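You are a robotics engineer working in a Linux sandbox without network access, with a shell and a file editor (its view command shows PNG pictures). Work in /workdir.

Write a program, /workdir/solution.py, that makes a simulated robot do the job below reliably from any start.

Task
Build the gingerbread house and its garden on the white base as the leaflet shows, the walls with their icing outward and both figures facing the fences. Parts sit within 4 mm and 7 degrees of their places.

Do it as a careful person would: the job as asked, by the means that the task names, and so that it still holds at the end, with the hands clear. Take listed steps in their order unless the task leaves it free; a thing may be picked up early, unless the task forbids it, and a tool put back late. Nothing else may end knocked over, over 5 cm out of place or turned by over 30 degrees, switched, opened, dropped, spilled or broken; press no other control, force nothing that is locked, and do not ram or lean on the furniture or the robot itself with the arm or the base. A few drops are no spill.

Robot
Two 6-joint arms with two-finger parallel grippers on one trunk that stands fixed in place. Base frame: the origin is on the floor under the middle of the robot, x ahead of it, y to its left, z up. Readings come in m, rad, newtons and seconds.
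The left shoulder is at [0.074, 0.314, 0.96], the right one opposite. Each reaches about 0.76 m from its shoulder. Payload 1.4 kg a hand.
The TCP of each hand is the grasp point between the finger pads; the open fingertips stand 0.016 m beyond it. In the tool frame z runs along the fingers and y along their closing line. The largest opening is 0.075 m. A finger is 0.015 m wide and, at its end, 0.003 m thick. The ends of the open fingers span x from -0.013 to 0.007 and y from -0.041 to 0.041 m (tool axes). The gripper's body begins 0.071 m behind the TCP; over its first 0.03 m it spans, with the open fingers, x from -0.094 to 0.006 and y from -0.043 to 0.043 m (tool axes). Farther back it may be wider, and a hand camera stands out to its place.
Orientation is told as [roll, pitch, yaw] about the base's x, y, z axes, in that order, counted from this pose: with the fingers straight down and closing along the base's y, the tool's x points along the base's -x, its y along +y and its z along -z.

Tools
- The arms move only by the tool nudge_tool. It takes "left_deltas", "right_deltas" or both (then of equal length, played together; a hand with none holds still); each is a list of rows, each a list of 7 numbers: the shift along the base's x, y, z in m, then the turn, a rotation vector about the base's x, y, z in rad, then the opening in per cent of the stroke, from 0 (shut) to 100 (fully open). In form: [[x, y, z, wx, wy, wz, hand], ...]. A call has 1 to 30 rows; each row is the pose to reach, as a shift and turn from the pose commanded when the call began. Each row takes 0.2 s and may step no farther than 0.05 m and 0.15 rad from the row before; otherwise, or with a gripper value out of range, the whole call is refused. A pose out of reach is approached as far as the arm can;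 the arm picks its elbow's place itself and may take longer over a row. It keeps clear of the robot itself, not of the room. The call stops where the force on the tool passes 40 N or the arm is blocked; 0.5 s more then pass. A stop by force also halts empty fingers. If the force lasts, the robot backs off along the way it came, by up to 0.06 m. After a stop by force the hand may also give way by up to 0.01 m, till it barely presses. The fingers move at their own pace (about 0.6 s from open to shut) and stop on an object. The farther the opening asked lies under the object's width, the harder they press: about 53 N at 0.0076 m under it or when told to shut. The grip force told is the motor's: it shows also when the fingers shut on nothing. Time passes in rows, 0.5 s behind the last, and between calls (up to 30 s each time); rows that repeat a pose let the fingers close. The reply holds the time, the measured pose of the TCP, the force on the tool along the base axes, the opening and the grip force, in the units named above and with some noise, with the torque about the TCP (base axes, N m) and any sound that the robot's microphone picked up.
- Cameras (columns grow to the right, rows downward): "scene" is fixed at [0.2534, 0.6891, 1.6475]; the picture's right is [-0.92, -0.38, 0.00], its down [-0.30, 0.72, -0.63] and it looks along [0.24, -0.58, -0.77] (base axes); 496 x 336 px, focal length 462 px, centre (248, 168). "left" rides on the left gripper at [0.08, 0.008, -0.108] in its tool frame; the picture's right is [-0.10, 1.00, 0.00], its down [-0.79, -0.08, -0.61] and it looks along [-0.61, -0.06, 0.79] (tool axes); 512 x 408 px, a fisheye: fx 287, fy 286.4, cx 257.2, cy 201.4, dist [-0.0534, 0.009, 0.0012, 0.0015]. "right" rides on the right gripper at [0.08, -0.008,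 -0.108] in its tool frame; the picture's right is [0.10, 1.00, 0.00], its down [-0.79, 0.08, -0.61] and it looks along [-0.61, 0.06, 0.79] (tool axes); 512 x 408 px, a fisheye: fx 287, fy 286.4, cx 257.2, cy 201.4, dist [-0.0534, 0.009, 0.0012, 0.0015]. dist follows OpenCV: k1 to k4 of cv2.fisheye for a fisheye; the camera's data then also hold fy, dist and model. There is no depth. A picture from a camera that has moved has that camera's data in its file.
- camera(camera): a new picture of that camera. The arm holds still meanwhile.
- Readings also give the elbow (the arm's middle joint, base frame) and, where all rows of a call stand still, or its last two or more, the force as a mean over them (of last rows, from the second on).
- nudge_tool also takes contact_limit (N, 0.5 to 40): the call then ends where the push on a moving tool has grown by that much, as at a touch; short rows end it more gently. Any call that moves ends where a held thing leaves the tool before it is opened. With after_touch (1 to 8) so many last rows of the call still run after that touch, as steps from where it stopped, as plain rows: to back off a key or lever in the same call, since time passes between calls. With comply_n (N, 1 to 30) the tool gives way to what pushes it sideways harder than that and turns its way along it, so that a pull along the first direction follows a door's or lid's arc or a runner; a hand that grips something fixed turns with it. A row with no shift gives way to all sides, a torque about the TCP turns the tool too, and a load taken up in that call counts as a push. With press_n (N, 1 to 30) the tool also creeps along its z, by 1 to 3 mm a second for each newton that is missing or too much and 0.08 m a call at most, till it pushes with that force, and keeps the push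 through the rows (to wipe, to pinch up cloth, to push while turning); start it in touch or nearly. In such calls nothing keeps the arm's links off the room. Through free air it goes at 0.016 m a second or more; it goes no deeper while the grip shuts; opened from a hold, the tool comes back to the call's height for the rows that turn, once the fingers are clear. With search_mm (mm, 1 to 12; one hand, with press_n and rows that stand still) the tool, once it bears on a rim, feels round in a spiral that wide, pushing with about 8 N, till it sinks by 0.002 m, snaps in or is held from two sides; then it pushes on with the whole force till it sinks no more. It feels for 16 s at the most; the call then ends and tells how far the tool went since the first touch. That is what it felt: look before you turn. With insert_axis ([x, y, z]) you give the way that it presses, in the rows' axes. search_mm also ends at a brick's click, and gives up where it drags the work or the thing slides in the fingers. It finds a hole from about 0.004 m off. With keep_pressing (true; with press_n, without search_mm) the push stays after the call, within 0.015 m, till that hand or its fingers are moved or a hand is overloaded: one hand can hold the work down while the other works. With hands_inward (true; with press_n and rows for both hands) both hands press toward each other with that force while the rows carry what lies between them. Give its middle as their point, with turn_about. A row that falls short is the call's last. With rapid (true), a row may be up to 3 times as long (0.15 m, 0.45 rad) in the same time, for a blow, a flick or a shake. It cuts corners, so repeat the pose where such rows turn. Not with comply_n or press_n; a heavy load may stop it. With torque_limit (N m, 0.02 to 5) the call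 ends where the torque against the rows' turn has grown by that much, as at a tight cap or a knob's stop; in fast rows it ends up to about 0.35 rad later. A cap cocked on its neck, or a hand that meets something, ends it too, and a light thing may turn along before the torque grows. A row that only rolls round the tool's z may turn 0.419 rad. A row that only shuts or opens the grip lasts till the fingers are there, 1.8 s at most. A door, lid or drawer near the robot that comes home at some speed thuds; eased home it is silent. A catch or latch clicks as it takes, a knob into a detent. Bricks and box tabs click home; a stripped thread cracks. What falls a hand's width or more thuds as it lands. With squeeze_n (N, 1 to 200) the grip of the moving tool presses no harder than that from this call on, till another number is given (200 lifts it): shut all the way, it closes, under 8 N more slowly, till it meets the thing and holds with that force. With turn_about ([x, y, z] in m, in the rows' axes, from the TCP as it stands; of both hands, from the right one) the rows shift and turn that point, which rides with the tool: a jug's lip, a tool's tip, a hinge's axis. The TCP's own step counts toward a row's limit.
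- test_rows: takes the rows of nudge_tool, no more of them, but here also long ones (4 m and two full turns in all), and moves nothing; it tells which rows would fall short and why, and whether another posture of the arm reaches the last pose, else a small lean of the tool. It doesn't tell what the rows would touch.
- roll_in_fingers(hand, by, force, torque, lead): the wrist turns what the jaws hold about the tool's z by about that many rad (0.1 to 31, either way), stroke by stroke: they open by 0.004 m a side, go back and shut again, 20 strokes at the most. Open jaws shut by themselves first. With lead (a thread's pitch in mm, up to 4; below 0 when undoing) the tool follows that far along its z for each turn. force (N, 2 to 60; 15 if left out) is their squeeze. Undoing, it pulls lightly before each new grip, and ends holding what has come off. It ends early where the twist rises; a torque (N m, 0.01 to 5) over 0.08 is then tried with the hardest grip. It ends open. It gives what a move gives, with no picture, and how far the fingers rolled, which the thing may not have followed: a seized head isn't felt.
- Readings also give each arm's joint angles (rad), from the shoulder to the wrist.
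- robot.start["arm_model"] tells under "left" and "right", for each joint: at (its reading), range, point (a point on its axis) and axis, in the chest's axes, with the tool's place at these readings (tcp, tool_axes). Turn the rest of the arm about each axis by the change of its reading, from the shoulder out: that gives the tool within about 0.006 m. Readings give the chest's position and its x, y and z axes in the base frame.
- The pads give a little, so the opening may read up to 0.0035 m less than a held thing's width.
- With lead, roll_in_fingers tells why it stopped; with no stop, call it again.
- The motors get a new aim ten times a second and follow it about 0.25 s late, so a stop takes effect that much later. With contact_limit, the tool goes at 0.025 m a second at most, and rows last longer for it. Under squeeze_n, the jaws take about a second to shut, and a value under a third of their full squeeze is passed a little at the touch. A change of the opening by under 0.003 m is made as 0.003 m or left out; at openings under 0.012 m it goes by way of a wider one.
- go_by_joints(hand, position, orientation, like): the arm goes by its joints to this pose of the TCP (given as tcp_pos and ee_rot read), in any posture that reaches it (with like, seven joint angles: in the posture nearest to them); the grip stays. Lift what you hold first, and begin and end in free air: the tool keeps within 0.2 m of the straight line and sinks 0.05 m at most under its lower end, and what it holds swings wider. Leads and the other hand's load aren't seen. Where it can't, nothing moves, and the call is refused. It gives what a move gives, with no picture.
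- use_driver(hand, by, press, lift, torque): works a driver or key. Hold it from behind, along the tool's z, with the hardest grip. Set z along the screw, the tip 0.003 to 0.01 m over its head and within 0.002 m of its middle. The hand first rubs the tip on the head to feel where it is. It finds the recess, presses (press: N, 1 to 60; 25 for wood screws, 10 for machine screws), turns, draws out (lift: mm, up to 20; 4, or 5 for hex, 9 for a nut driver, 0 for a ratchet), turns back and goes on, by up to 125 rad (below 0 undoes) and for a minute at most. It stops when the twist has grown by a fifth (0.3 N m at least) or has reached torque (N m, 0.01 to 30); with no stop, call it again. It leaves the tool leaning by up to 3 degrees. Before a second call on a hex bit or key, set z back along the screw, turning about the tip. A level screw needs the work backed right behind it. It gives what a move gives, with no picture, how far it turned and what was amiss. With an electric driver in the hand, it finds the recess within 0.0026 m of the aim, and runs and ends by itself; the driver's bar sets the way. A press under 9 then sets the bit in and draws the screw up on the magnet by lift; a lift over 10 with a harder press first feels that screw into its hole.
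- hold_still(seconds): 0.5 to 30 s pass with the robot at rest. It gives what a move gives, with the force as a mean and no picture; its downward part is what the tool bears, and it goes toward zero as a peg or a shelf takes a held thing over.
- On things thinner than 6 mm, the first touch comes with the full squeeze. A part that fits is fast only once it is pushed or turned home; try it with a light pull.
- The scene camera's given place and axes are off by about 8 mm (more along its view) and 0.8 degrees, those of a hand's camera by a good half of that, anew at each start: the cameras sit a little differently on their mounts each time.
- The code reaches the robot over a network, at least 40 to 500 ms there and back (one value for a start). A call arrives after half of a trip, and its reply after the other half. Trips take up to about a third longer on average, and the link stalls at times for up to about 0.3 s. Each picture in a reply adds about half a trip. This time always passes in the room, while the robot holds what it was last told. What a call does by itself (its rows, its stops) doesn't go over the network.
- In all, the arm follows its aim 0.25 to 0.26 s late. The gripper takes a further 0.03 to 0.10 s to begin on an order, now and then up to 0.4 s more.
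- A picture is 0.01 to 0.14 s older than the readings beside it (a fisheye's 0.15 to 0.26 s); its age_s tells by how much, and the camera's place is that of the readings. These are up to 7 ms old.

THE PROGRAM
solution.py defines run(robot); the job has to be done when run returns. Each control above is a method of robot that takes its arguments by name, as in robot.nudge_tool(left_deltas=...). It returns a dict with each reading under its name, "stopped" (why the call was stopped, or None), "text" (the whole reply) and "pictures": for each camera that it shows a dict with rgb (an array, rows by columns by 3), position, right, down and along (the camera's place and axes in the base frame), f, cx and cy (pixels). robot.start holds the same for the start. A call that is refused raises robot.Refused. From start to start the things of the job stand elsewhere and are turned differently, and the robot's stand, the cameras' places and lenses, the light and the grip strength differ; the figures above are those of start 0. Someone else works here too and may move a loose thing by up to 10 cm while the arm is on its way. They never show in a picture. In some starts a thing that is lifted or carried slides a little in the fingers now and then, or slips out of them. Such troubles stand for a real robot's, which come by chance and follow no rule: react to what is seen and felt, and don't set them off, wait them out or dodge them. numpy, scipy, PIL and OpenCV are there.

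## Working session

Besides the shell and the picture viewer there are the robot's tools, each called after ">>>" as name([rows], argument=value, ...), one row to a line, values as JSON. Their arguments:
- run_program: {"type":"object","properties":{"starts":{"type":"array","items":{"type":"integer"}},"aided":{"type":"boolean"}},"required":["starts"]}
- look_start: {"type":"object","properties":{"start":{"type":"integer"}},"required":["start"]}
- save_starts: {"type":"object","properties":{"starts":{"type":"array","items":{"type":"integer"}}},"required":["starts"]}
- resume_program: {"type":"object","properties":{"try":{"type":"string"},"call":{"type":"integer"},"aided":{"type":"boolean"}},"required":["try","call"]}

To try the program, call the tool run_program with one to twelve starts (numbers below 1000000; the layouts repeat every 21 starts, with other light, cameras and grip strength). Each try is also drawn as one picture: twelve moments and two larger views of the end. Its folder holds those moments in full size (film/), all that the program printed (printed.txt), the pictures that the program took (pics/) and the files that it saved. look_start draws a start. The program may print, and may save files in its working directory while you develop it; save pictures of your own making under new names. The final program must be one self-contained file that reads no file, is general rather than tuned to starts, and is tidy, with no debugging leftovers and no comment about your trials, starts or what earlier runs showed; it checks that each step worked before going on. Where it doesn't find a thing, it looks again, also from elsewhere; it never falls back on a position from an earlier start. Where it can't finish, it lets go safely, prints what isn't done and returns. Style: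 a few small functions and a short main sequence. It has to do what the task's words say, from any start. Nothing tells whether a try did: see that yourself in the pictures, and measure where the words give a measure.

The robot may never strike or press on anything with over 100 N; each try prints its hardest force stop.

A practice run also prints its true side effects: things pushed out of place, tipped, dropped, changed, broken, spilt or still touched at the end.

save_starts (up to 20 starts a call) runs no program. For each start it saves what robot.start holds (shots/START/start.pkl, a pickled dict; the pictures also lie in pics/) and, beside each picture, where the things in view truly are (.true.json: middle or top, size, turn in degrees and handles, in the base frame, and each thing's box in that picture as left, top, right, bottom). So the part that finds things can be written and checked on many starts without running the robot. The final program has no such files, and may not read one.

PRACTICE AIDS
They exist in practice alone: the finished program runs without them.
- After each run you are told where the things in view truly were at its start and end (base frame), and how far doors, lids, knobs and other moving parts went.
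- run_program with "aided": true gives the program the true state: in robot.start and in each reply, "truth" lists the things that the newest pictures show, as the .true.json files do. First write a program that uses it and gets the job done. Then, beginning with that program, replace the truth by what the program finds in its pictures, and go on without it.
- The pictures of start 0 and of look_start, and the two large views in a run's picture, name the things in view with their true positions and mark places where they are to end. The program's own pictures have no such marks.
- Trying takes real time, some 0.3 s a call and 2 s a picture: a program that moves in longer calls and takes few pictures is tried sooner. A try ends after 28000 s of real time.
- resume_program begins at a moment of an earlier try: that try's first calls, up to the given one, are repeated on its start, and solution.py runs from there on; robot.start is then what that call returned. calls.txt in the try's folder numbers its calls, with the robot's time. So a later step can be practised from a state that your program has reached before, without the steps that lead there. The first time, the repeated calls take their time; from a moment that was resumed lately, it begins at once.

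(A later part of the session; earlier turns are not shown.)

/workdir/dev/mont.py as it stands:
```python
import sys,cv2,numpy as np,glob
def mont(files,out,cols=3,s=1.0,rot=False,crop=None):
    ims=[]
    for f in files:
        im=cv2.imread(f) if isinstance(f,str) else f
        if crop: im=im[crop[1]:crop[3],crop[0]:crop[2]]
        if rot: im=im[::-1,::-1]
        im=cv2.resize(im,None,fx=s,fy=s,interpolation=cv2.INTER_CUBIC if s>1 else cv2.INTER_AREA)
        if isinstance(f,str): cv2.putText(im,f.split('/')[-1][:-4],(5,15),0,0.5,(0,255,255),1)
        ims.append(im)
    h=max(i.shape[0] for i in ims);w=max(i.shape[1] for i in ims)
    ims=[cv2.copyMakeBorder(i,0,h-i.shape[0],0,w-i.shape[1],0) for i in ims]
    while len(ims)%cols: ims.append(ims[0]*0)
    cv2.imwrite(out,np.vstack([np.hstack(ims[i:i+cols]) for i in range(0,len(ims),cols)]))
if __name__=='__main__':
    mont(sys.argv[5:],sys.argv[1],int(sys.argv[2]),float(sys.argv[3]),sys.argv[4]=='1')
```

```bash
cd /workdir; d=$(ls -d runs/*start3 | tail -1); cat $d/out.txt; python3 dev/mont.py tmp/m.png 4 1 1 $(ls $d/pics/*t.png | tail -n 10)
```

```text
0 0 [  1.6   0.4   1.4   1.8 -10.4  -3. ] [ -5.4  20.7 -13.6  -4.9 -13.1  -3.5]
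0 1 [-0.1  0.6  1.1 -3.4 -0.4  3. ] [ -3.9  23.5 -16.9  14.   -9.8   4.6]
0 2 [-1.3 -0.1 -1.5 12.2  3.5 -3. ] [ 1.  15.1 -7.   2.1  0.1 -3. ]
1 0 [-1.8  1.3 -1.9  0.   5.6  3. ] [-4.7 17.5 -0.2 -5.6 -9.7  3.3]
1 1 [-0.6  0.9 -1.2  2.7  8.6 -2.5] [-2.8 12.9 -3.8 -2.6 -6.  -2.9]
1 2 [ 1.3 -2.1  1.1 -3.4 -3.4  2. ] [  0.9 -18.8  13.8  -7.1   3.6   0.5]
2 0 [-1.2 -1.7  0.4 -1.7  0.6 -5. ] [-8.5 16.9  5.4 -7.7 -7.8 -4.1]
2 1 [ 0.3  1.2 -1.3  3.5  1.6  2. ] [-5.1 13.1  5.9 -8.6  2.2 -3.1]
2 2 [-1.4 -1.5 -1.9  0.1 -0.4 -4. ] [ -1.3 -16.5  -0.9   0.4  -9.3  -2.8]
3 0 [-0.3  0.6 -3.5  2.7  3.6 -2.5] [  2.  -22.1   3.6  -3.5   5.1   6.5]
3 1 [-0.2  0.  -1.3  2.7  3.6 -2.5] [  1.4 -22.5  -4.    0.    5.2   6.9]
3 2 [ 0.1 -0.2 -0.4  0.1  0.6 -2. ] [  1.5 -20.    6.4  -6.2   5.6   6.1]
4 0 [ 1.4  0.5  2.  -4.3 -4.4 -2.5] [-2.7 17.4 -5.4  4.3 -4.5 -0.7]
4 1 [ 1.3  0.   1.7  0.1 -5.4  2. ] [ 1.5 17.7 -3.3  4.   1.1  4.5]
4 2 [-0.5 -0.4 -1.3  1.8  3.6 -1. ] [ 0.3 12.2  7.2  0.5 -7.4  4.4]
5 0 [-0.8  1.3 -2.3  2.7  5.6  3.5] [-3.4 12.3 -9.3  2.7 -8.5 -4.9]
5 1 [-1.2 -0.8 -0.9  1.8  1.6 -1. ] [ -1.5 -18.3  -9.7   3.1  -9.2  -4. ]
5 2 [ 0.1  1.1 -0.7  1.8 -0.4  1. ] [ -2.8 -17.7 -10.6   5.2  -8.6  -1.6]
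6 0 [ 0.4 -1.   0.2  1.8 -0.4  3. ] [ -6.2  11.1  -1.7  -0.1 -12.1  -6.5]
6 1 [ 0.1 -1.2  1.   0.1 -4.4 -2. ] [ -7.3 -16.6   5.1  -3.8 -11.2  -3.8]
6 2 [-1.3  0.1 -2.3  3.5  3.6  0. ] [ -6.3  10.5   1.1   4.2 -11.6  -4.2]
7 0 [-1.4  1.7 -0.4 -1.7  3.6  1. ] [  3.1  17.3 -18.    5.8   6.5   4.2]
7 1 [-0.5  0.4  0.7 -2.5  0.6  0.5] [  2.5  17.9 -16.1   5.4   6.8   3.1]
7 2 [ 0.9 -0.4  1.8 -6.  -3.4 -1.5] [  3.   16.5 -13.2   7.1   9.3   3.4]
8 0 [-0.2 -0.6  0.4 -2.5 -0.4 -1.5] [ 1.  14.9  3.9 -3.5  6.7 -4.5]
8 1 [-1.7 -0.1 -1.4  2.7  8.6 -0.5] [-0.3 11.4  6.  -4.2  5.2 -5.6]
8 2 [ 0.1  1.4  0.2 -1.7  1.6 -1. ] [ -1.  -16.    2.6  -5.    8.8  -1.6]
[[ -3.2 -17.  -13.3  -4.7  -9.2  -3.1]
 [  1.4  14.    3.8   0.8   4.4   4.4]]
```

View /workdir/tmp/m.png

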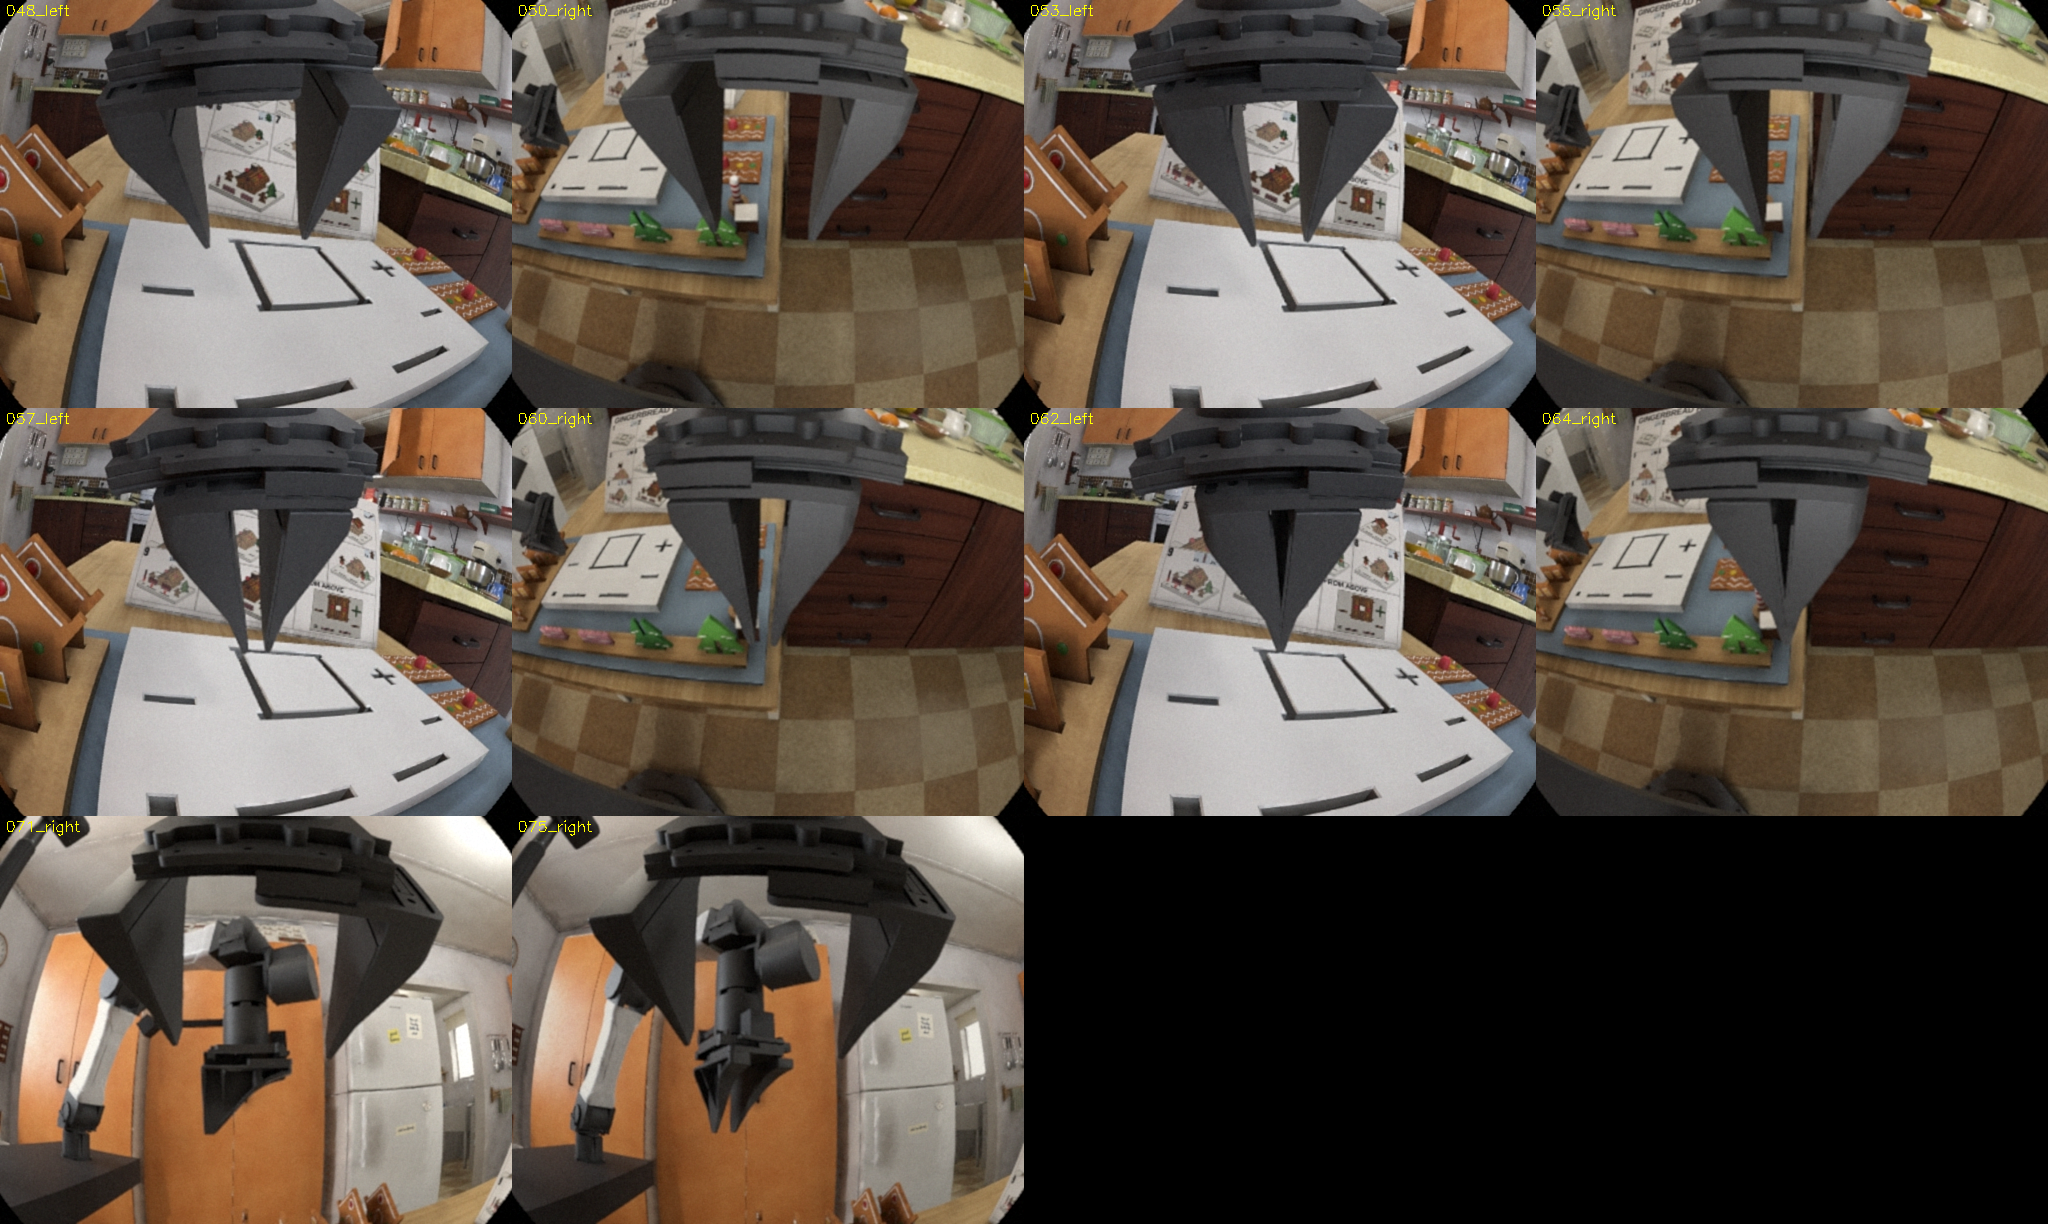

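```bash
cd /workdir && ls && ls runs dev src && cat src/p0_head.py src/p1_kin.py dev/ctl0.py
```

```text
dev
pics
runs
shots
solution.py
src
start0
tmp
dev:
__pycache__
ctl0.py
kin.py
lib0.py
mont.py
vis0.py

runs:
002_start1
003_start11
004_start11
005_start11
006_start11
007_start11
007_start3
008_start3

src:
p0_head.py
p1_kin.py
"""Builds the gingerbread house and its garden as the leaflet shows."""
import itertools

import cv2
import numpy as np
from scipy.spatial.transform import Rotation

MM = 0.001
DEG = np.pi / 180
X, Y, Z = np.eye(3)


class Trouble(Exception):
    """A step did not work out."""


# ---------------------------------------------------------------- poses

def pose(place=(0, 0, 0), turn=(0, 0, 0)):
    """4 x 4 pose(s) from place(s) and rotation vector(s)."""
    place, turn = np.broadcast_arrays(np.asarray(place, float), np.asarray(turn, float))
    out = np.zeros(place.shape[:-1] + (4, 4))
    out[..., :3, :3] = Rotation.from_rotvec(turn.reshape(-1, 3).copy()).as_matrix().reshape(out.shape[:-2] + (3, 3))
    out[..., :3, 3] = place
    out[..., 3, 3] = 1
    return out


def spin(axis, angle):
    return pose(turn=np.multiply.outer(angle, axis))


def inv(t):
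    out = np.zeros_like(t)
    out[..., :3, :3] = np.swapaxes(t[..., :3, :3], -1, -2)
    out[..., :3, 3] = -np.einsum('...ji,...j->...i', t[..., :3, :3], t[..., :3, 3])
    out[..., 3, 3] = 1
    return out


def apply(t, points):
    return np.asarray(points) @ np.swapaxes(t[..., :3, :3], -1, -2) + t[..., None, :3, 3]


def at(t, point):
    return t[..., :3, :3] @ np.asarray(point, float) + t[..., :3, 3]


def rotvec(t):
    return Rotation.from_matrix(t[..., :3, :3]).as_rotvec()


def unit(v):
    return v / (np.linalg.norm(v, axis=-1, keepdims=True) + 1e-12)


def blend(a, b, share):
    """Poses on the straight way from pose a to pose b."""
    share = np.asarray(share, float)[..., None]
    out = pose(turn=share * rotvec(b @ inv(a))) @ a
    out[..., :3, 3] = a[:3, 3] + share * (b[:3, 3] - a[:3, 3])
    return out


def gap(a, b):
    """Distance and angle between two poses."""
    d = inv(a) @ b
    return np.linalg.norm(d[:3, 3]), np.linalg.norm(rotvec(d))


# ---------------------------------------------------------------- the arms' kinematics

UPPER_ARM, FOREARM, WRIST, ELBOW_ZERO = 0.264, 0.25224, 0.074, 0.24017
FLANGE = pose((0.044, 0, 0.1663))
FINGERS_DOWN = spin(Y, np.pi)
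JOINT_MIN = np.array([-2.58, -1.53, 0.45, -1.535, 0.15, -2.059])
JOINT_MAX = np.array([3.01, 2.05, 3.05, 1.535, 2.99, 2.059])


def shoulder(side):
    return np.array([0.06, 0.3 * side, 0.96])


def links(q, side):
    """Shoulder, elbow, first wrist joint and wrist centre; side is 1 for the left arm, -1 for the right."""
    out = np.stack([np.cos(q[..., 0]), -side * np.sin(q[..., 0]), 0 * q[..., 0]], -1)
    points = [shoulder(side) + 0.02 * out]
    for length, lean in ((UPPER_ARM, q[..., 1]), (FOREARM, q[..., 1] + q[..., 2] - ELBOW_ZERO), (WRIST, q[..., 1:4].sum(-1))):
        points.append(points[-1] + length * (np.sin(lean)[..., None] * out + np.cos(lean)[..., None] * Z))
    return points


def forward(q, side):
    return (pose(links(q, side)[-1], -side * q[..., :1] * Z) @ spin(Y, q[..., 1:4].sum(-1) - np.pi)
            @ spin(X, side * (q[..., 4] - np.pi / 2)) @ spin(Z, side * q[..., 5]) @ FINGERS_DOWN @ FLANGE)


def inverse(t, side):
    """Joint angles for tool pose(s), and the reach to spare in m (negative when out of reach)."""
    wrist = t @ inv(FLANGE) @ FINGERS_DOWN
    v = wrist[..., :3, 3] - shoulder(side)
    heading = np.arctan2(v[..., 1], v[..., 0])
    m = spin(Z, -heading) @ wrist
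    lean = np.arctan2(m[..., 0, 2], m[..., 2, 2]) + np.pi
    r = np.hypot(v[..., 0], v[..., 1]) - 0.02 - WRIST * np.sin(lean)
    h = v[..., 2] - WRIST * np.cos(lean)
    bend = np.arccos(np.clip((r * r + h * h - UPPER_ARM ** 2 - FOREARM ** 2) / (2 * UPPER_ARM * FOREARM), -1, 1))
    lift = np.arctan2(r, h) - np.arctan2(FOREARM * np.sin(bend), UPPER_ARM + FOREARM * np.cos(bend))
    q = np.stack([-side * heading, lift, bend + ELBOW_ZERO, lean - lift - bend - ELBOW_ZERO,
                  np.pi / 2 - side * np.arcsin(np.clip(m[..., 1, 2], -1, 1)), side * np.arctan2(m[..., 1, 0], m[..., 1, 1])], -1)
    return q, UPPER_ARM + FOREARM - np.hypot(r, h)


def leeway(t, side):
    """How far, in m, tool pose(s) lie within the arm's range; a radian of joint travel counts as 0.15 m."""
    q, spare = inverse(t, side)
    travel = np.minimum(np.delete(q - JOINT_MIN, 2, -1).min(-1), (JOINT_MAX - q).min(-1))
    return np.minimum(spare - 3 * MM, 0.15 * travel)

import pickle
np.set_printoptions(precision=1,suppress=True,linewidth=200)
LOG=[]
class Arm:
    def __init__(self, robot, name):
        self.robot, self.name, self.side = robot, name, 1 if name == 'left' else -1
        self.band = np.array([6,18,12,12,10,10])*MM*np.array([[-1],[1]])
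        self.read(robot.start); self.sent=self.tool.copy(); self.aim=self.q.copy(); self.grip=100
    def read(self, reply):
        self.reply=reply
        self.tool=pose(reply[self.name+'_tcp_pos'],Rotation.from_euler('xyz',reply[self.name+'_ee_rot']).as_rotvec())@FINGERS_DOWN
        self.q=inverse(self.tool,self.side)[0]; self.opening=reply[self.name+'_opening']
    def send(self, aims, grips=None, **kw):
        aims=np.clip(aims,JOINT_MIN-[0,0,0.1,0,0,0],JOINT_MAX)
        T=forward(aims,self.side)
        G=np.broadcast_to(self.grip if grips is None else grips,len(T))
        for i in range(0,len(T),30):
            rows=np.c_[T[i:i+30,:3,3]-self.sent[:3,3],rotvec(T[i:i+30]@inv(self.sent)),G[i:i+30]]
            r=self.robot.nudge_tool(**{self.name+'_deltas':rows.tolist()},**kw)
            self.read(r);self.sent=T[i:i+30][-1];self.aim=aims[i:i+30][-1];self.grip=float(G[i:i+30][-1])
            LOG.append(('send',self.name,aims[i:i+30],r))
            if r['stopped'] or 'out of reach' in r['text']: print('STOP',r['text'])
    def follow(self, path, speed=1.0, learn=True, **kw):
        path=np.vstack([self.q,path]); pts=[path[0]]
        for a,b in zip(path[:-1],path[1:]):
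            d,w=gap(forward(a,self.side),forward(b,self.side))
            n=int(max(1,np.ceil(max(d/0.025,w/0.085,abs(b-a).max()/0.1)/speed)))
            pts+=list(a+(b-a)*(np.arange(n)[:,None]+1)/n)
        pts=np.array(pts);lead=np.clip(self.aim-self.q,*self.band);aims=[]
        for a,b in zip(pts[:-1],pts[1:]):
            lead=np.where(b-a>0.0012,self.band[1],np.where(b-a<-0.0012,self.band[0],lead));aims.append(b+lead)
        q0=self.q; last=pts[-1]-pts[-2]
        self.send(np.array(aims),**kw)
        if learn:
            moved=self.q-q0
            for j in range(6):
                if abs(moved[j])>0.003 and abs(last[j])>0.0012:
                    k=int(last[j]>0); self.band[k,j]+=0.4*(np.clip(self.aim[j]-self.q[j],-0.05,0.05)-self.band[k,j])
    def snap(self,tag=''):
        r=self.robot.camera(camera=self.name);LOG.append(('snap',self.name,tag,self.reply,r));return r
    def go(self,T,n=2,**kw):
        q,sp=inverse(T,self.side)
        assert leeway(T,self.side)>0,(T,q,sp)
        for i in range(n): self.follow([q],**kw)
    def err(self,T):
        return np.r_[(self.tool[:3,3]-T[:3,3])*1000,rotvec(self.tool@inv(T))*1000]
    def jaws(self,g,**kw): self.send(np.array([self.aim]),g,**kw)
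def D(p,r=0,pt=0,y=0): return pose(p,Rotation.from_euler('xyz',[r,pt,y],degrees=True).as_rotvec())@FINGERS_DOWN
def dump(): pickle.dump(LOG,open('log.pkl','wb'))
```

```bash
cd /workdir && cat dev/vis0.py dev/mont.py && cat solution.py | tail -60
```

```text
import numpy as np, cv2, pickle
from scipy.spatial.transform import Rotation as Rot
from scipy.optimize import least_squares
np.set_printoptions(precision=4,suppress=True,linewidth=160)
class Cam:
    def __init__(s,p):
        s.p=np.array(p['position'],float);s.R=np.array([p['right'],p['down'],p['along']]).T
        u,_,vt=np.linalg.svd(s.R);s.R=u@vt
        s.f=np.array([p['f'],p.get('fy',p['f'])]);s.c=np.array([p['cx'],p['cy']]);s.k=p.get('dist');s.rgb=p['rgb'];s.fish=p.get('model')=='fisheye'
    def proj(s,X):
        v=(np.asarray(X)-s.p)@s.R
        if not s.fish: return v[...,:2]/v[...,2:]*s.f+s.c
        r=np.hypot(v[...,0],v[...,1])+1e-12;t=np.arctan2(r,v[...,2]);t2=t*t
        td=t*(1+t2*(s.k[0]+t2*(s.k[1]+t2*(s.k[2]+t2*s.k[3]))))
        return v[...,:2]*(td/r)[...,None]*s.f+s.c
    def ray(s,uv):
        m=(np.asarray(uv,float)-s.c)/s.f;td=np.linalg.norm(m,axis=-1)+1e-12;t=td.copy()
        if not s.fish:
            v=np.concatenate([m,np.ones(m.shape[:-1]+(1,))],-1);return (v/np.linalg.norm(v,axis=-1,keepdims=True))@s.R.T
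        for _ in range(8):
            t2=t*t;t=td/(1+t2*(s.k[0]+t2*(s.k[1]+t2*(s.k[2]+t2*s.k[3]))))
        return np.concatenate([m*(np.sin(t)/td)[...,None],np.cos(t)[...,None]],-1)@s.R.T
    def moved(s,d):
        import copy
        c=copy.copy(s);c.p=s.p+d[:3];c.R=Rot.from_rotvec(d[3:6]).as_matrix()@s.R;return c
    def rect(s,o,a,b,ra,rb,res):
        A,B=np.meshgrid(np.arange(ra[0],ra[1],res),np.arange(rb[0],rb[1],res))
        uv=s.proj(np.array(o)+A[...,None]*np.array(a)+B[...,None]*np.array(b)).astype(np.float32)
        return cv2.remap(s.rgb,uv[...,0],uv[...,1],cv2.INTER_CUBIC)
def grid(im,ra,rb,res,step=0.01):
    im=im.copy();ov=im.copy()
    for v in np.arange(np.ceil(ra[0]/step)*step,ra[1],step):
        x=int(round((v-ra[0])/res));cv2.line(ov,(x,0),(x,im.shape[0]),(0,255,255),1);cv2.putText(im,'%d'%round(v*1000),(x+2,12),0,0.4,(0,0,255),1)
    for v in np.arange(np.ceil(rb[0]/step)*step,rb[1],step):
        y=int(round((v-rb[0])/res));cv2.line(ov,(0,y),(im.shape[1],y),(0,255,255),1);cv2.putText(im,'%d'%round(v*1000),(2,y-2),0,0.4,(0,0,255),1)
    return cv2.addWeighted(im,0.75,ov,0.25,0)
def save(n,im): cv2.imwrite(n,np.ascontiguousarray(im[...,::-1]))
def snaps(run):
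    log=pickle.load(open(run+'/log.pkl','rb'))
    return [(e[1],Cam(e[4]['pictures'][e[1]]),e[3]) for e in log if e[0]=='snap']
def edgefit(cam,segs,iters=(14,10,6,4,3,2,2),mask=None,w=(0.01,0.06),show=None):
    g=cv2.GaussianBlur(cam.rgb.astype(np.float32).mean(2),(0,0),0.7)
    P=[];T=[];S=[]
    for a,b,pol in segs:
        a=np.array(a);b=np.array(b);n=max(2,int(np.linalg.norm(b-a)/0.004))
        for t in (np.arange(n)+0.5)/n: P.append(a+(b-a)*t);T.append((b-a)/np.linalg.norm(b-a));S.append(pol)
    P=np.array(P);T=np.array(T);S=np.array(S);d=np.zeros(6)
    for rng in iters:
        c=cam.moved(d);uv=c.proj(P);t=c.proj(P+T*1e-4)-uv;t/=np.linalg.norm(t,axis=1,keepdims=True);n=np.c_[t[:,1],-t[:,0]]
        o=np.arange(-rng-1,rng+1.01,0.25);q=(uv[:,None]+n[:,None]*o[None,:,None]).astype(np.float32)
        pr=cv2.remap(g,q[...,0],q[...,1],cv2.INTER_LINEAR);gr=(pr[:,4:]-pr[:,:-4]);gr=np.where(S[:,None]==0,abs(gr),gr*S[:,None]);oo=o[2:-2]
        i=gr.argmax(1);ok=(gr.max(1)>8)&(uv[:,0]>5)&(uv[:,0]<506)&(uv[:,1]>5)&(uv[:,1]<402)
        if mask is not None: ok&=mask[np.clip(uv[:,1],0,407).astype(int),np.clip(uv[:,0],0,511).astype(int)]==0
        m=uv+n*oo[i][:,None]
        f=lambda x:np.r_[((cam.moved(x).proj(P[ok])-m[ok])*n[ok]).sum(1),x[:3]/w[0],x[3:]/w[1]]
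        r=least_squares(f,d,loss='cauchy',f_scale=max(0.4,rng/4));d=r.x
    return cam.moved(d),d,np.median(abs(r.fun[:-6])),ok.sum()
SLOTS=[(0.0845,0,0.008,0.106),(-0.0145,0,0.008,0.106),(0.035,0.0445,0.099,0.008),(0.035,-0.0445,0.099,0.008),(0.04,-0.114,0.008,0.038),(0.04,-0.114,0.038,0.008),
 (0,0.112,0.008,0.036),(-0.045,-0.114,0.008,0.036),(-0.09,0.052,0.008,0.068),(-0.09,-0.052,0.008,0.068),(-0.085,0.12,0.0135,0.0135)]
def box(o,x,y,a,b,pol):
    C=[o+[x+i*a/2,y+j*b/2,0] for i,j in ((-1,-1),(1,-1),(1,1),(-1,1))]
    return [(C[i],C[(i+1)%4],pol) for i in range(4)]
def basesegs(o):
    s=box(o,0,0,.22,.3,1)
    for k in SLOTS: s+=box(o,*k,-1)
    return s
def fingermask(name):
    m=np.zeros((408,512),np.uint8)
    P=np.array([(60,408),(75,315),(165,182),(182,182),(190,335),(325,332),(322,165),(335,165),(442,310),(440,408)])
    if name=='right': P=np.array([(70,408),(72,290),(180,158),(192,158),(192,332),(326,332),(326,170),(340,170),(435,310),(440,408)])
    cv2.fillPoly(m,[P],1);return cv2.dilate(m,np.ones((5,5)))
def basefit(c,o,mask):
    res=0.002;ra=(-.2,.2);rb=(-.16,.16)
    g=c.rect(o,[0,1,0],[1,0,0],ra,rb,res).astype(np.float32).min(2)
    import copy;c2=copy.copy(c);c2.rgb=(1-mask).astype(np.float32);v=c2.rect(o,[0,1,0],[1,0,0],ra,rb,res)>0.99
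    g=np.where(v,g-np.median(g[v])*0.8,0).astype(np.float32)
    T=np.full((130,170),-1,np.float32);T[10:120,10:160]=0.3
    for x,y,a,b in SLOTS: T[int(65+(x-a/2)/res+.5):int(65+(x+b*0+a/2)/res+.5),int(85+(y-b/2)/res+.5):int(85+(y+b/2)/res+.5)]=-3
    best=None
    for a in np.arange(-4,4.1,1):
      for s in (0.94,0.97,1,1.03,1.06):
        Tt=cv2.warpAffine(T,cv2.getRotationMatrix2D((84.5,64.5),a,s),(170,130),borderValue=-1)
        r=cv2.matchTemplate(g,Tt,cv2.TM_CCORR);_,m,_,l=cv2.minMaxLoc(r)
        if best is None or m>best[0]: best=(m,a,s,l)
    m,a,s,l=best;M=cv2.getRotationMatrix2D((0,0),a,s)[:,:2]
    P=np.array([(y,x) for x in(-.1,0,.1) for y in(-.14,0,.14)]);Q=P@M.T+(np.array(l)-15)*res
    X=o+np.c_[P[:,1],P[:,0],0*P[:,0]];uv=c.proj(o+np.c_[Q[:,1],Q[:,0],0*P[:,0]])
    d=least_squares(lambda x:np.r_[(c.moved(x).proj(X)-uv).ravel()*0.2,x[:3]/0.01,x[3:]/0.06],np.zeros(6)).x
    c1,d2,e,k=edgefit(c.moved(d),basesegs(o),(8,6,4,3,2,2),mask,w=(0.02,0.1))
    return c1,np.r_[c1.p-c.p,Rot.from_matrix(c1.R@c.R.T).as_rotvec()],e,k
import sys,cv2,numpy as np,glob
def mont(files,out,cols=3,s=1.0,rot=False,crop=None):
    ims=[]
    for f in files:
        im=cv2.imread(f) if isinstance(f,str) else f
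        if crop: im=im[crop[1]:crop[3],crop[0]:crop[2]]
        if rot: im=im[::-1,::-1]
        im=cv2.resize(im,None,fx=s,fy=s,interpolation=cv2.INTER_CUBIC if s>1 else cv2.INTER_AREA)
        if isinstance(f,str): cv2.putText(im,f.split('/')[-1][:-4],(5,15),0,0.5,(0,255,255),1)
        ims.append(im)
    h=max(i.shape[0] for i in ims);w=max(i.shape[1] for i in ims)
    ims=[cv2.copyMakeBorder(i,0,h-i.shape[0],0,w-i.shape[1],0) for i in ims]
    while len(ims)%cols: ims.append(ims[0]*0)
    cv2.imwrite(out,np.vstack([np.hstack(ims[i:i+cols]) for i in range(0,len(ims),cols)]))
if __name__=='__main__':
    mont(sys.argv[5:],sys.argv[1],int(sys.argv[2]),float(sys.argv[3]),sys.argv[4]=='1')
        self.reply=reply
        self.tool=pose(reply[self.name+'_tcp_pos'],Rotation.from_euler('xyz',reply[self.name+'_ee_rot']).as_rotvec())@FINGERS_DOWN
        self.q=inverse(self.tool,self.side)[0]; self.opening=reply[self.name+'_opening']
    def send(self, aims, grips=None, **kw):
        aims=np.clip(aims,JOINT_MIN-[0,0,0.1,0,0,0],JOINT_MAX)
        T=forward(aims,self.side)
        G=np.broadcast_to(self.grip if grips is None else grips,len(T))
        for i in range(0,len(T),30):
            rows=np.c_[T[i:i+30,:3,3]-self.sent[:3,3],rotvec(T[i:i+30]@inv(self.sent)),G[i:i+30]]
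            r=self.robot.nudge_tool(**{self.name+'_deltas':rows.tolist()},**kw)
            self.read(r);self.sent=T[i:i+30][-1];self.aim=aims[i:i+30][-1];self.grip=float(G[i:i+30][-1])
            LOG.append(('send',self.name,aims[i:i+30],r))
            if r['stopped'] or 'out of reach' in r['text']: print('STOP',r['text'])
    def follow(self, path, speed=1.0, learn=True, **kw):
        path=np.vstack([self.q,path]); pts=[path[0]]
        for a,b in zip(path[:-1],path[1:]):
            d,w=gap(forward(a,self.side),forward(b,self.side))
            n=int(max(1,np.ceil(max(d/0.025,w/0.085,abs(b-a).max()/0.1)/speed)))
            pts+=list(a+(b-a)*(np.arange(n)[:,None]+1)/n)
        pts=np.array(pts);lead=np.clip(self.aim-self.q,*self.band);aims=[]
        for a,b in zip(pts[:-1],pts[1:]):
            lead=np.where(b-a>0.0012,self.band[1],np.where(b-a<-0.0012,self.band[0],lead));aims.append(b+lead)
        q0=self.q; last=pts[-1]-pts[-2]
        self.send(np.array(aims),**kw)
        if learn:
            moved=self.q-q0
            for j in range(6):
                if abs(moved[j])>0.003 and abs(last[j])>0.0012:
                    k=int(last[j]>0); self.band[k,j]+=0.4*(np.clip(self.aim[j]-self.q[j],-0.05,0.05)-self.band[k,j])
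    def snap(self,tag=''):
        r=self.robot.camera(camera=self.name);LOG.append(('snap',self.name,tag,self.reply,r));return r
    def go(self,T,n=2,**kw):
        q,sp=inverse(T,self.side)
        assert leeway(T,self.side)>0,(T,q,sp)
        for i in range(n): self.follow([q],**kw)
    def err(self,T):
        return np.r_[(self.tool[:3,3]-T[:3,3])*1000,rotvec(self.tool@inv(T))*1000]
    def jaws(self,g,**kw): self.send(np.array([self.aim]),g,**kw)
def D(p,r=0,pt=0,y=0): return pose(p,Rotation.from_euler('xyz',[r,pt,y],degrees=True).as_rotvec())@FINGERS_DOWN
def dump(): pickle.dump(LOG,open('log.pkl','wb'))
def run(robot):
    L=Arm(robot,'left');R=Arm(robot,'right')
    R.go(D([0.27,-0.4,1.0]),1)
    L.go(D([0.35,0.15,0.95],0,-20),1)
    rng=np.random.default_rng(0)
    f=open('out.txt','w')
    for k in range(9):
        T=D(np.array([0.52,0.03,0.85])+rng.normal(size=3)*(0.002 if k%3 else 0.015),-20,-30)
        for i in range(3):
            L.go(T,1);print(k,i,L.err(T),(L.aim-L.q)*1000,file=f)
        L.snap('ctl')
    print(L.band*1000,file=f)
    for g in (60,30,10,0):
        L.jaws(g);L.snap('open');R.jaws(g);R.snap('open')
    L.jaws(30);R.jaws(100)
    for yaw in (0,-60):
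        L.go(D([0.36,0.12,0.98],0,0,yaw),1)
        R.go(D([0.40,-0.10,1.06],45,0,90)@spin(Y,0*DEG) if 0 else D([0.40,-0.10,1.04],0,-70,85),1)
        R.snap('hand')
    dump()
```

View /workdir/start0/pics/000_scene.png

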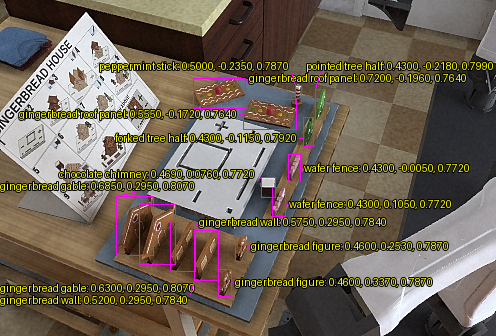

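```bash
cd /workdir && python3 -c "
import json
d=json.load(open('shots/0/pics/000_scene.true.json'))
print(type(d))
for e in (d if isinstance(d,list) else d.get('things',d)): print(e)
" | head -40; ls runs/006_start11/pics | head -50; ls tmp | head -100
```

```text
<class 'dict'>
{'name': 'gingerbread gable', 'centre': [0.685, 0.295, 0.807], 'size': [0.143, 0.007, 0.11], 'yaw': -90.0, 'tilt': 0, 'foot_top_z': [0.752, 0.862], 'box': [116, 196, 153, 255]}
{'name': 'gingerbread wall', 'centre': [0.575, 0.295, 0.784], 'size': [0.091, 0.007, 0.064], 'yaw': -90.0, 'tilt': 0, 'foot_top_z': [0.752, 0.816], 'box': [170, 221, 195, 271]}
{'name': 'gingerbread roof panel', 'centre': [0.555, -0.172, 0.764], 'size': [0.076, 0.13, 0.024], 'yaw': 96.0, 'tilt': 0, 'foot_top_z': [0.752, 0.776], 'box': [243, 99, 296, 129]}
{'name': 'gingerbread figure', 'centre': [0.46, 0.337, 0.787], 'size': [0.05, 0.007, 0.07], 'yaw': -90.0, 'tilt': 0, 'foot_top_z': [0.752, 0.822], 'box': [218, 269, 231, 296]}
{'name': 'wafer fence', 'centre': [0.43, 0.105, 0.772], 'size': [0.066, 0.007, 0.04], 'yaw': -90.0, 'tilt': 0, 'foot_top_z': [0.752, 0.792], 'box': [272, 187, 285, 216]}
{'name': 'gingerbread gable', 'centre': [0.63, 0.295, 0.807], 'size': [0.143, 0.007, 0.11], 'yaw': -90.0, 'tilt': 0, 'foot_top_z': [0.752, 0.862], 'box': [139, 204, 175, 264]}
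{'name': 'gingerbread wall', 'centre': [0.52, 0.295, 0.784], 'size': [0.091, 0.007, 0.064], 'yaw': -90.0, 'tilt': 0, 'foot_top_z': [0.752, 0.816], 'box': [194, 230, 218, 280]}
{'name': 'gingerbread roof panel', 'centre': [0.72, -0.196, 0.764], 'size': [0.076, 0.13, 0.024], 'yaw': -44.0, 'tilt': 0, 'foot_top_z': [0.752, 0.776], 'box': [193, 78, 245, 108]}
{'name': 'gingerbread figure', 'centre': [0.46, 0.253, 0.787], 'size': [0.05, 0.007, 0.07], 'yaw': -90.0, 'tilt': 0, 'foot_top_z': [0.752, 0.822], 'box': [235, 235, 247, 261]}
{'name': 'wafer fence', 'centre': [0.43, -0.005, 0.772], 'size': [0.066, 0.007, 0.04], 'yaw': -90.0, 'tilt': 0, 'foot_top_z': [0.752, 0.792], 'box': [288, 154, 300, 181]}
{'name': 'chocolate chimney', 'centre': [0.469, 0.076, 0.772], 'size': [0.03, 0.026, 0.04], 'yaw': 18.0, 'tilt': 0, 'foot_top_z': [0.752, 0.792], 'box': [261, 177, 275, 197]}
{'name': 'forked tree half', 'centre': [0.43, -0.115, 0.792], 'size': [0.066, 0.007, 0.08], 'yaw': -90.0, 'tilt': 0, 'foot_top_z': [0.752, 0.832], 'box': [303, 117, 313, 146]}
{'name': 'pointed tree half', 'centre': [0.43, -0.218, 0.799], 'size': [0.066, 0.007, 0.094], 'yaw': -90.0, 'tilt': 0, 'foot_top_z': [0.752, 0.846], 'box': [315, 89, 325, 119]}
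{'name': 'peppermint stick', 'centre': [0.5, -0.235, 0.787], 'size': [0.012, 0.012, 0.07], 'yaw': -90.0, 'tilt': 0, 'foot_top_z': [0.752, 0.822], 'box': [295, 85, 301, 103]}
000_left.json
000_left.png
000_right.json
000_right.png
000_scene.json
000_scene.png
005_left.json
005_left.png
008_left.json
008_left.png
011_left.json
011_left.png
015_left.json
015_left.png
018_left.json
018_left.png
022_left.json
022_left.png
025_left.json
025_left.png
028_left.json
028_left.png
032_left.json
032_left.png
035_left.json
035_left.png
039_left.json
039_left.png
042_left.json
042_left.png
045_left.json
045_left.png
052_right.json
052_right.png
055_right.json
055_right.png
059_right.json
059_right.png
062_right.json
062_right.png
065_right.json
065_right.png
069_right.json
069_right.png
072_right.json
072_right.png
076_right.json
076_right.png
079_right.json
079_right.png
F.pkl
a.py
all.png
b.py
m.png
m2.png
q.py
rel.py
s0.png
truth.txt
```

```bash
cd /workdir && python3 dev/mont.py tmp/m.png 2 1.5 1 runs/008_start3/pics/071_right.png runs/008_start3/pics/075_right.png; ls runs/008_start3/pics | grep png
```

```text
000_left.png
000_right.png
000_scene.png
008_left.png
012_left.png
017_left.png
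022_left.png
027_left.png
031_left.png
036_left.png
041_left.png
046_left.png
048_left.png
050_right.png
053_left.png
055_right.png
057_left.png
060_right.png
062_left.png
064_right.png
071_right.png
075_right.png
```

View /workdir/tmp/m.png

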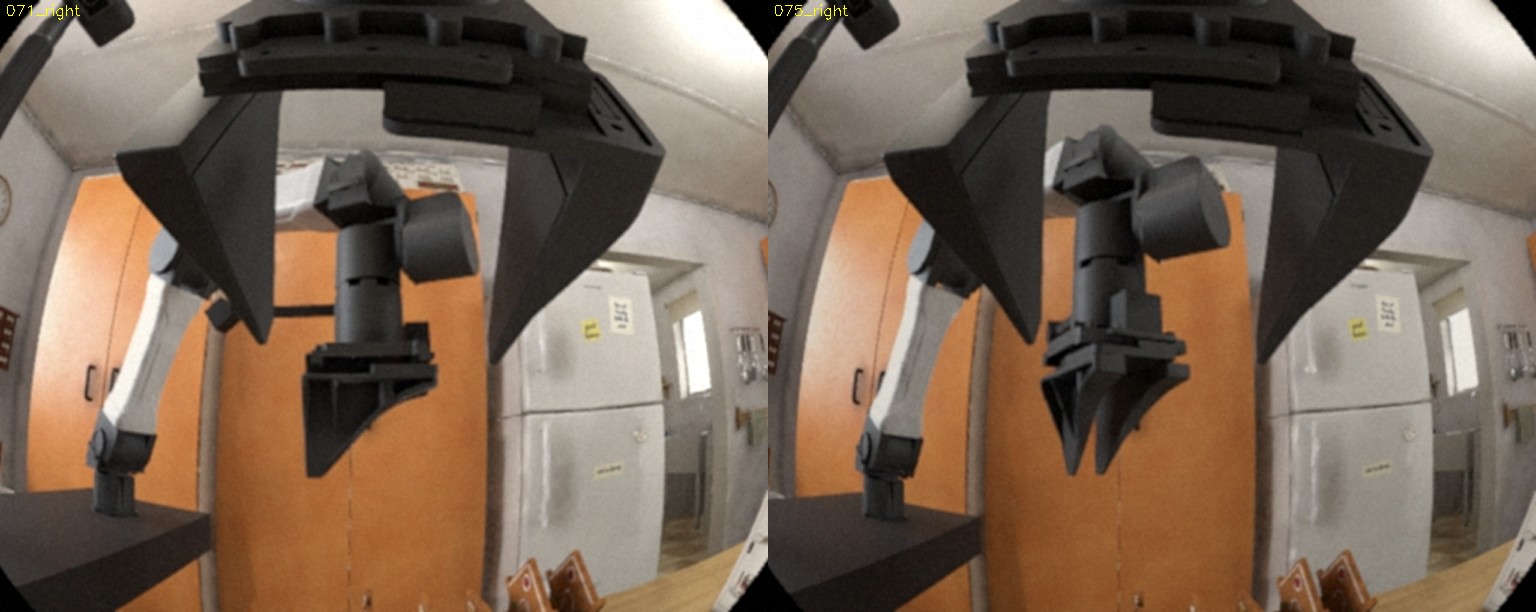

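```bash
cd /workdir && python3 dev/mont.py tmp/m2.png 3 1 1 runs/008_start3/pics/{008_left,046_left,048_left,053_left,057_left,062_left,050_right,060_right,064_right}.png
```

```text
(no output)
```

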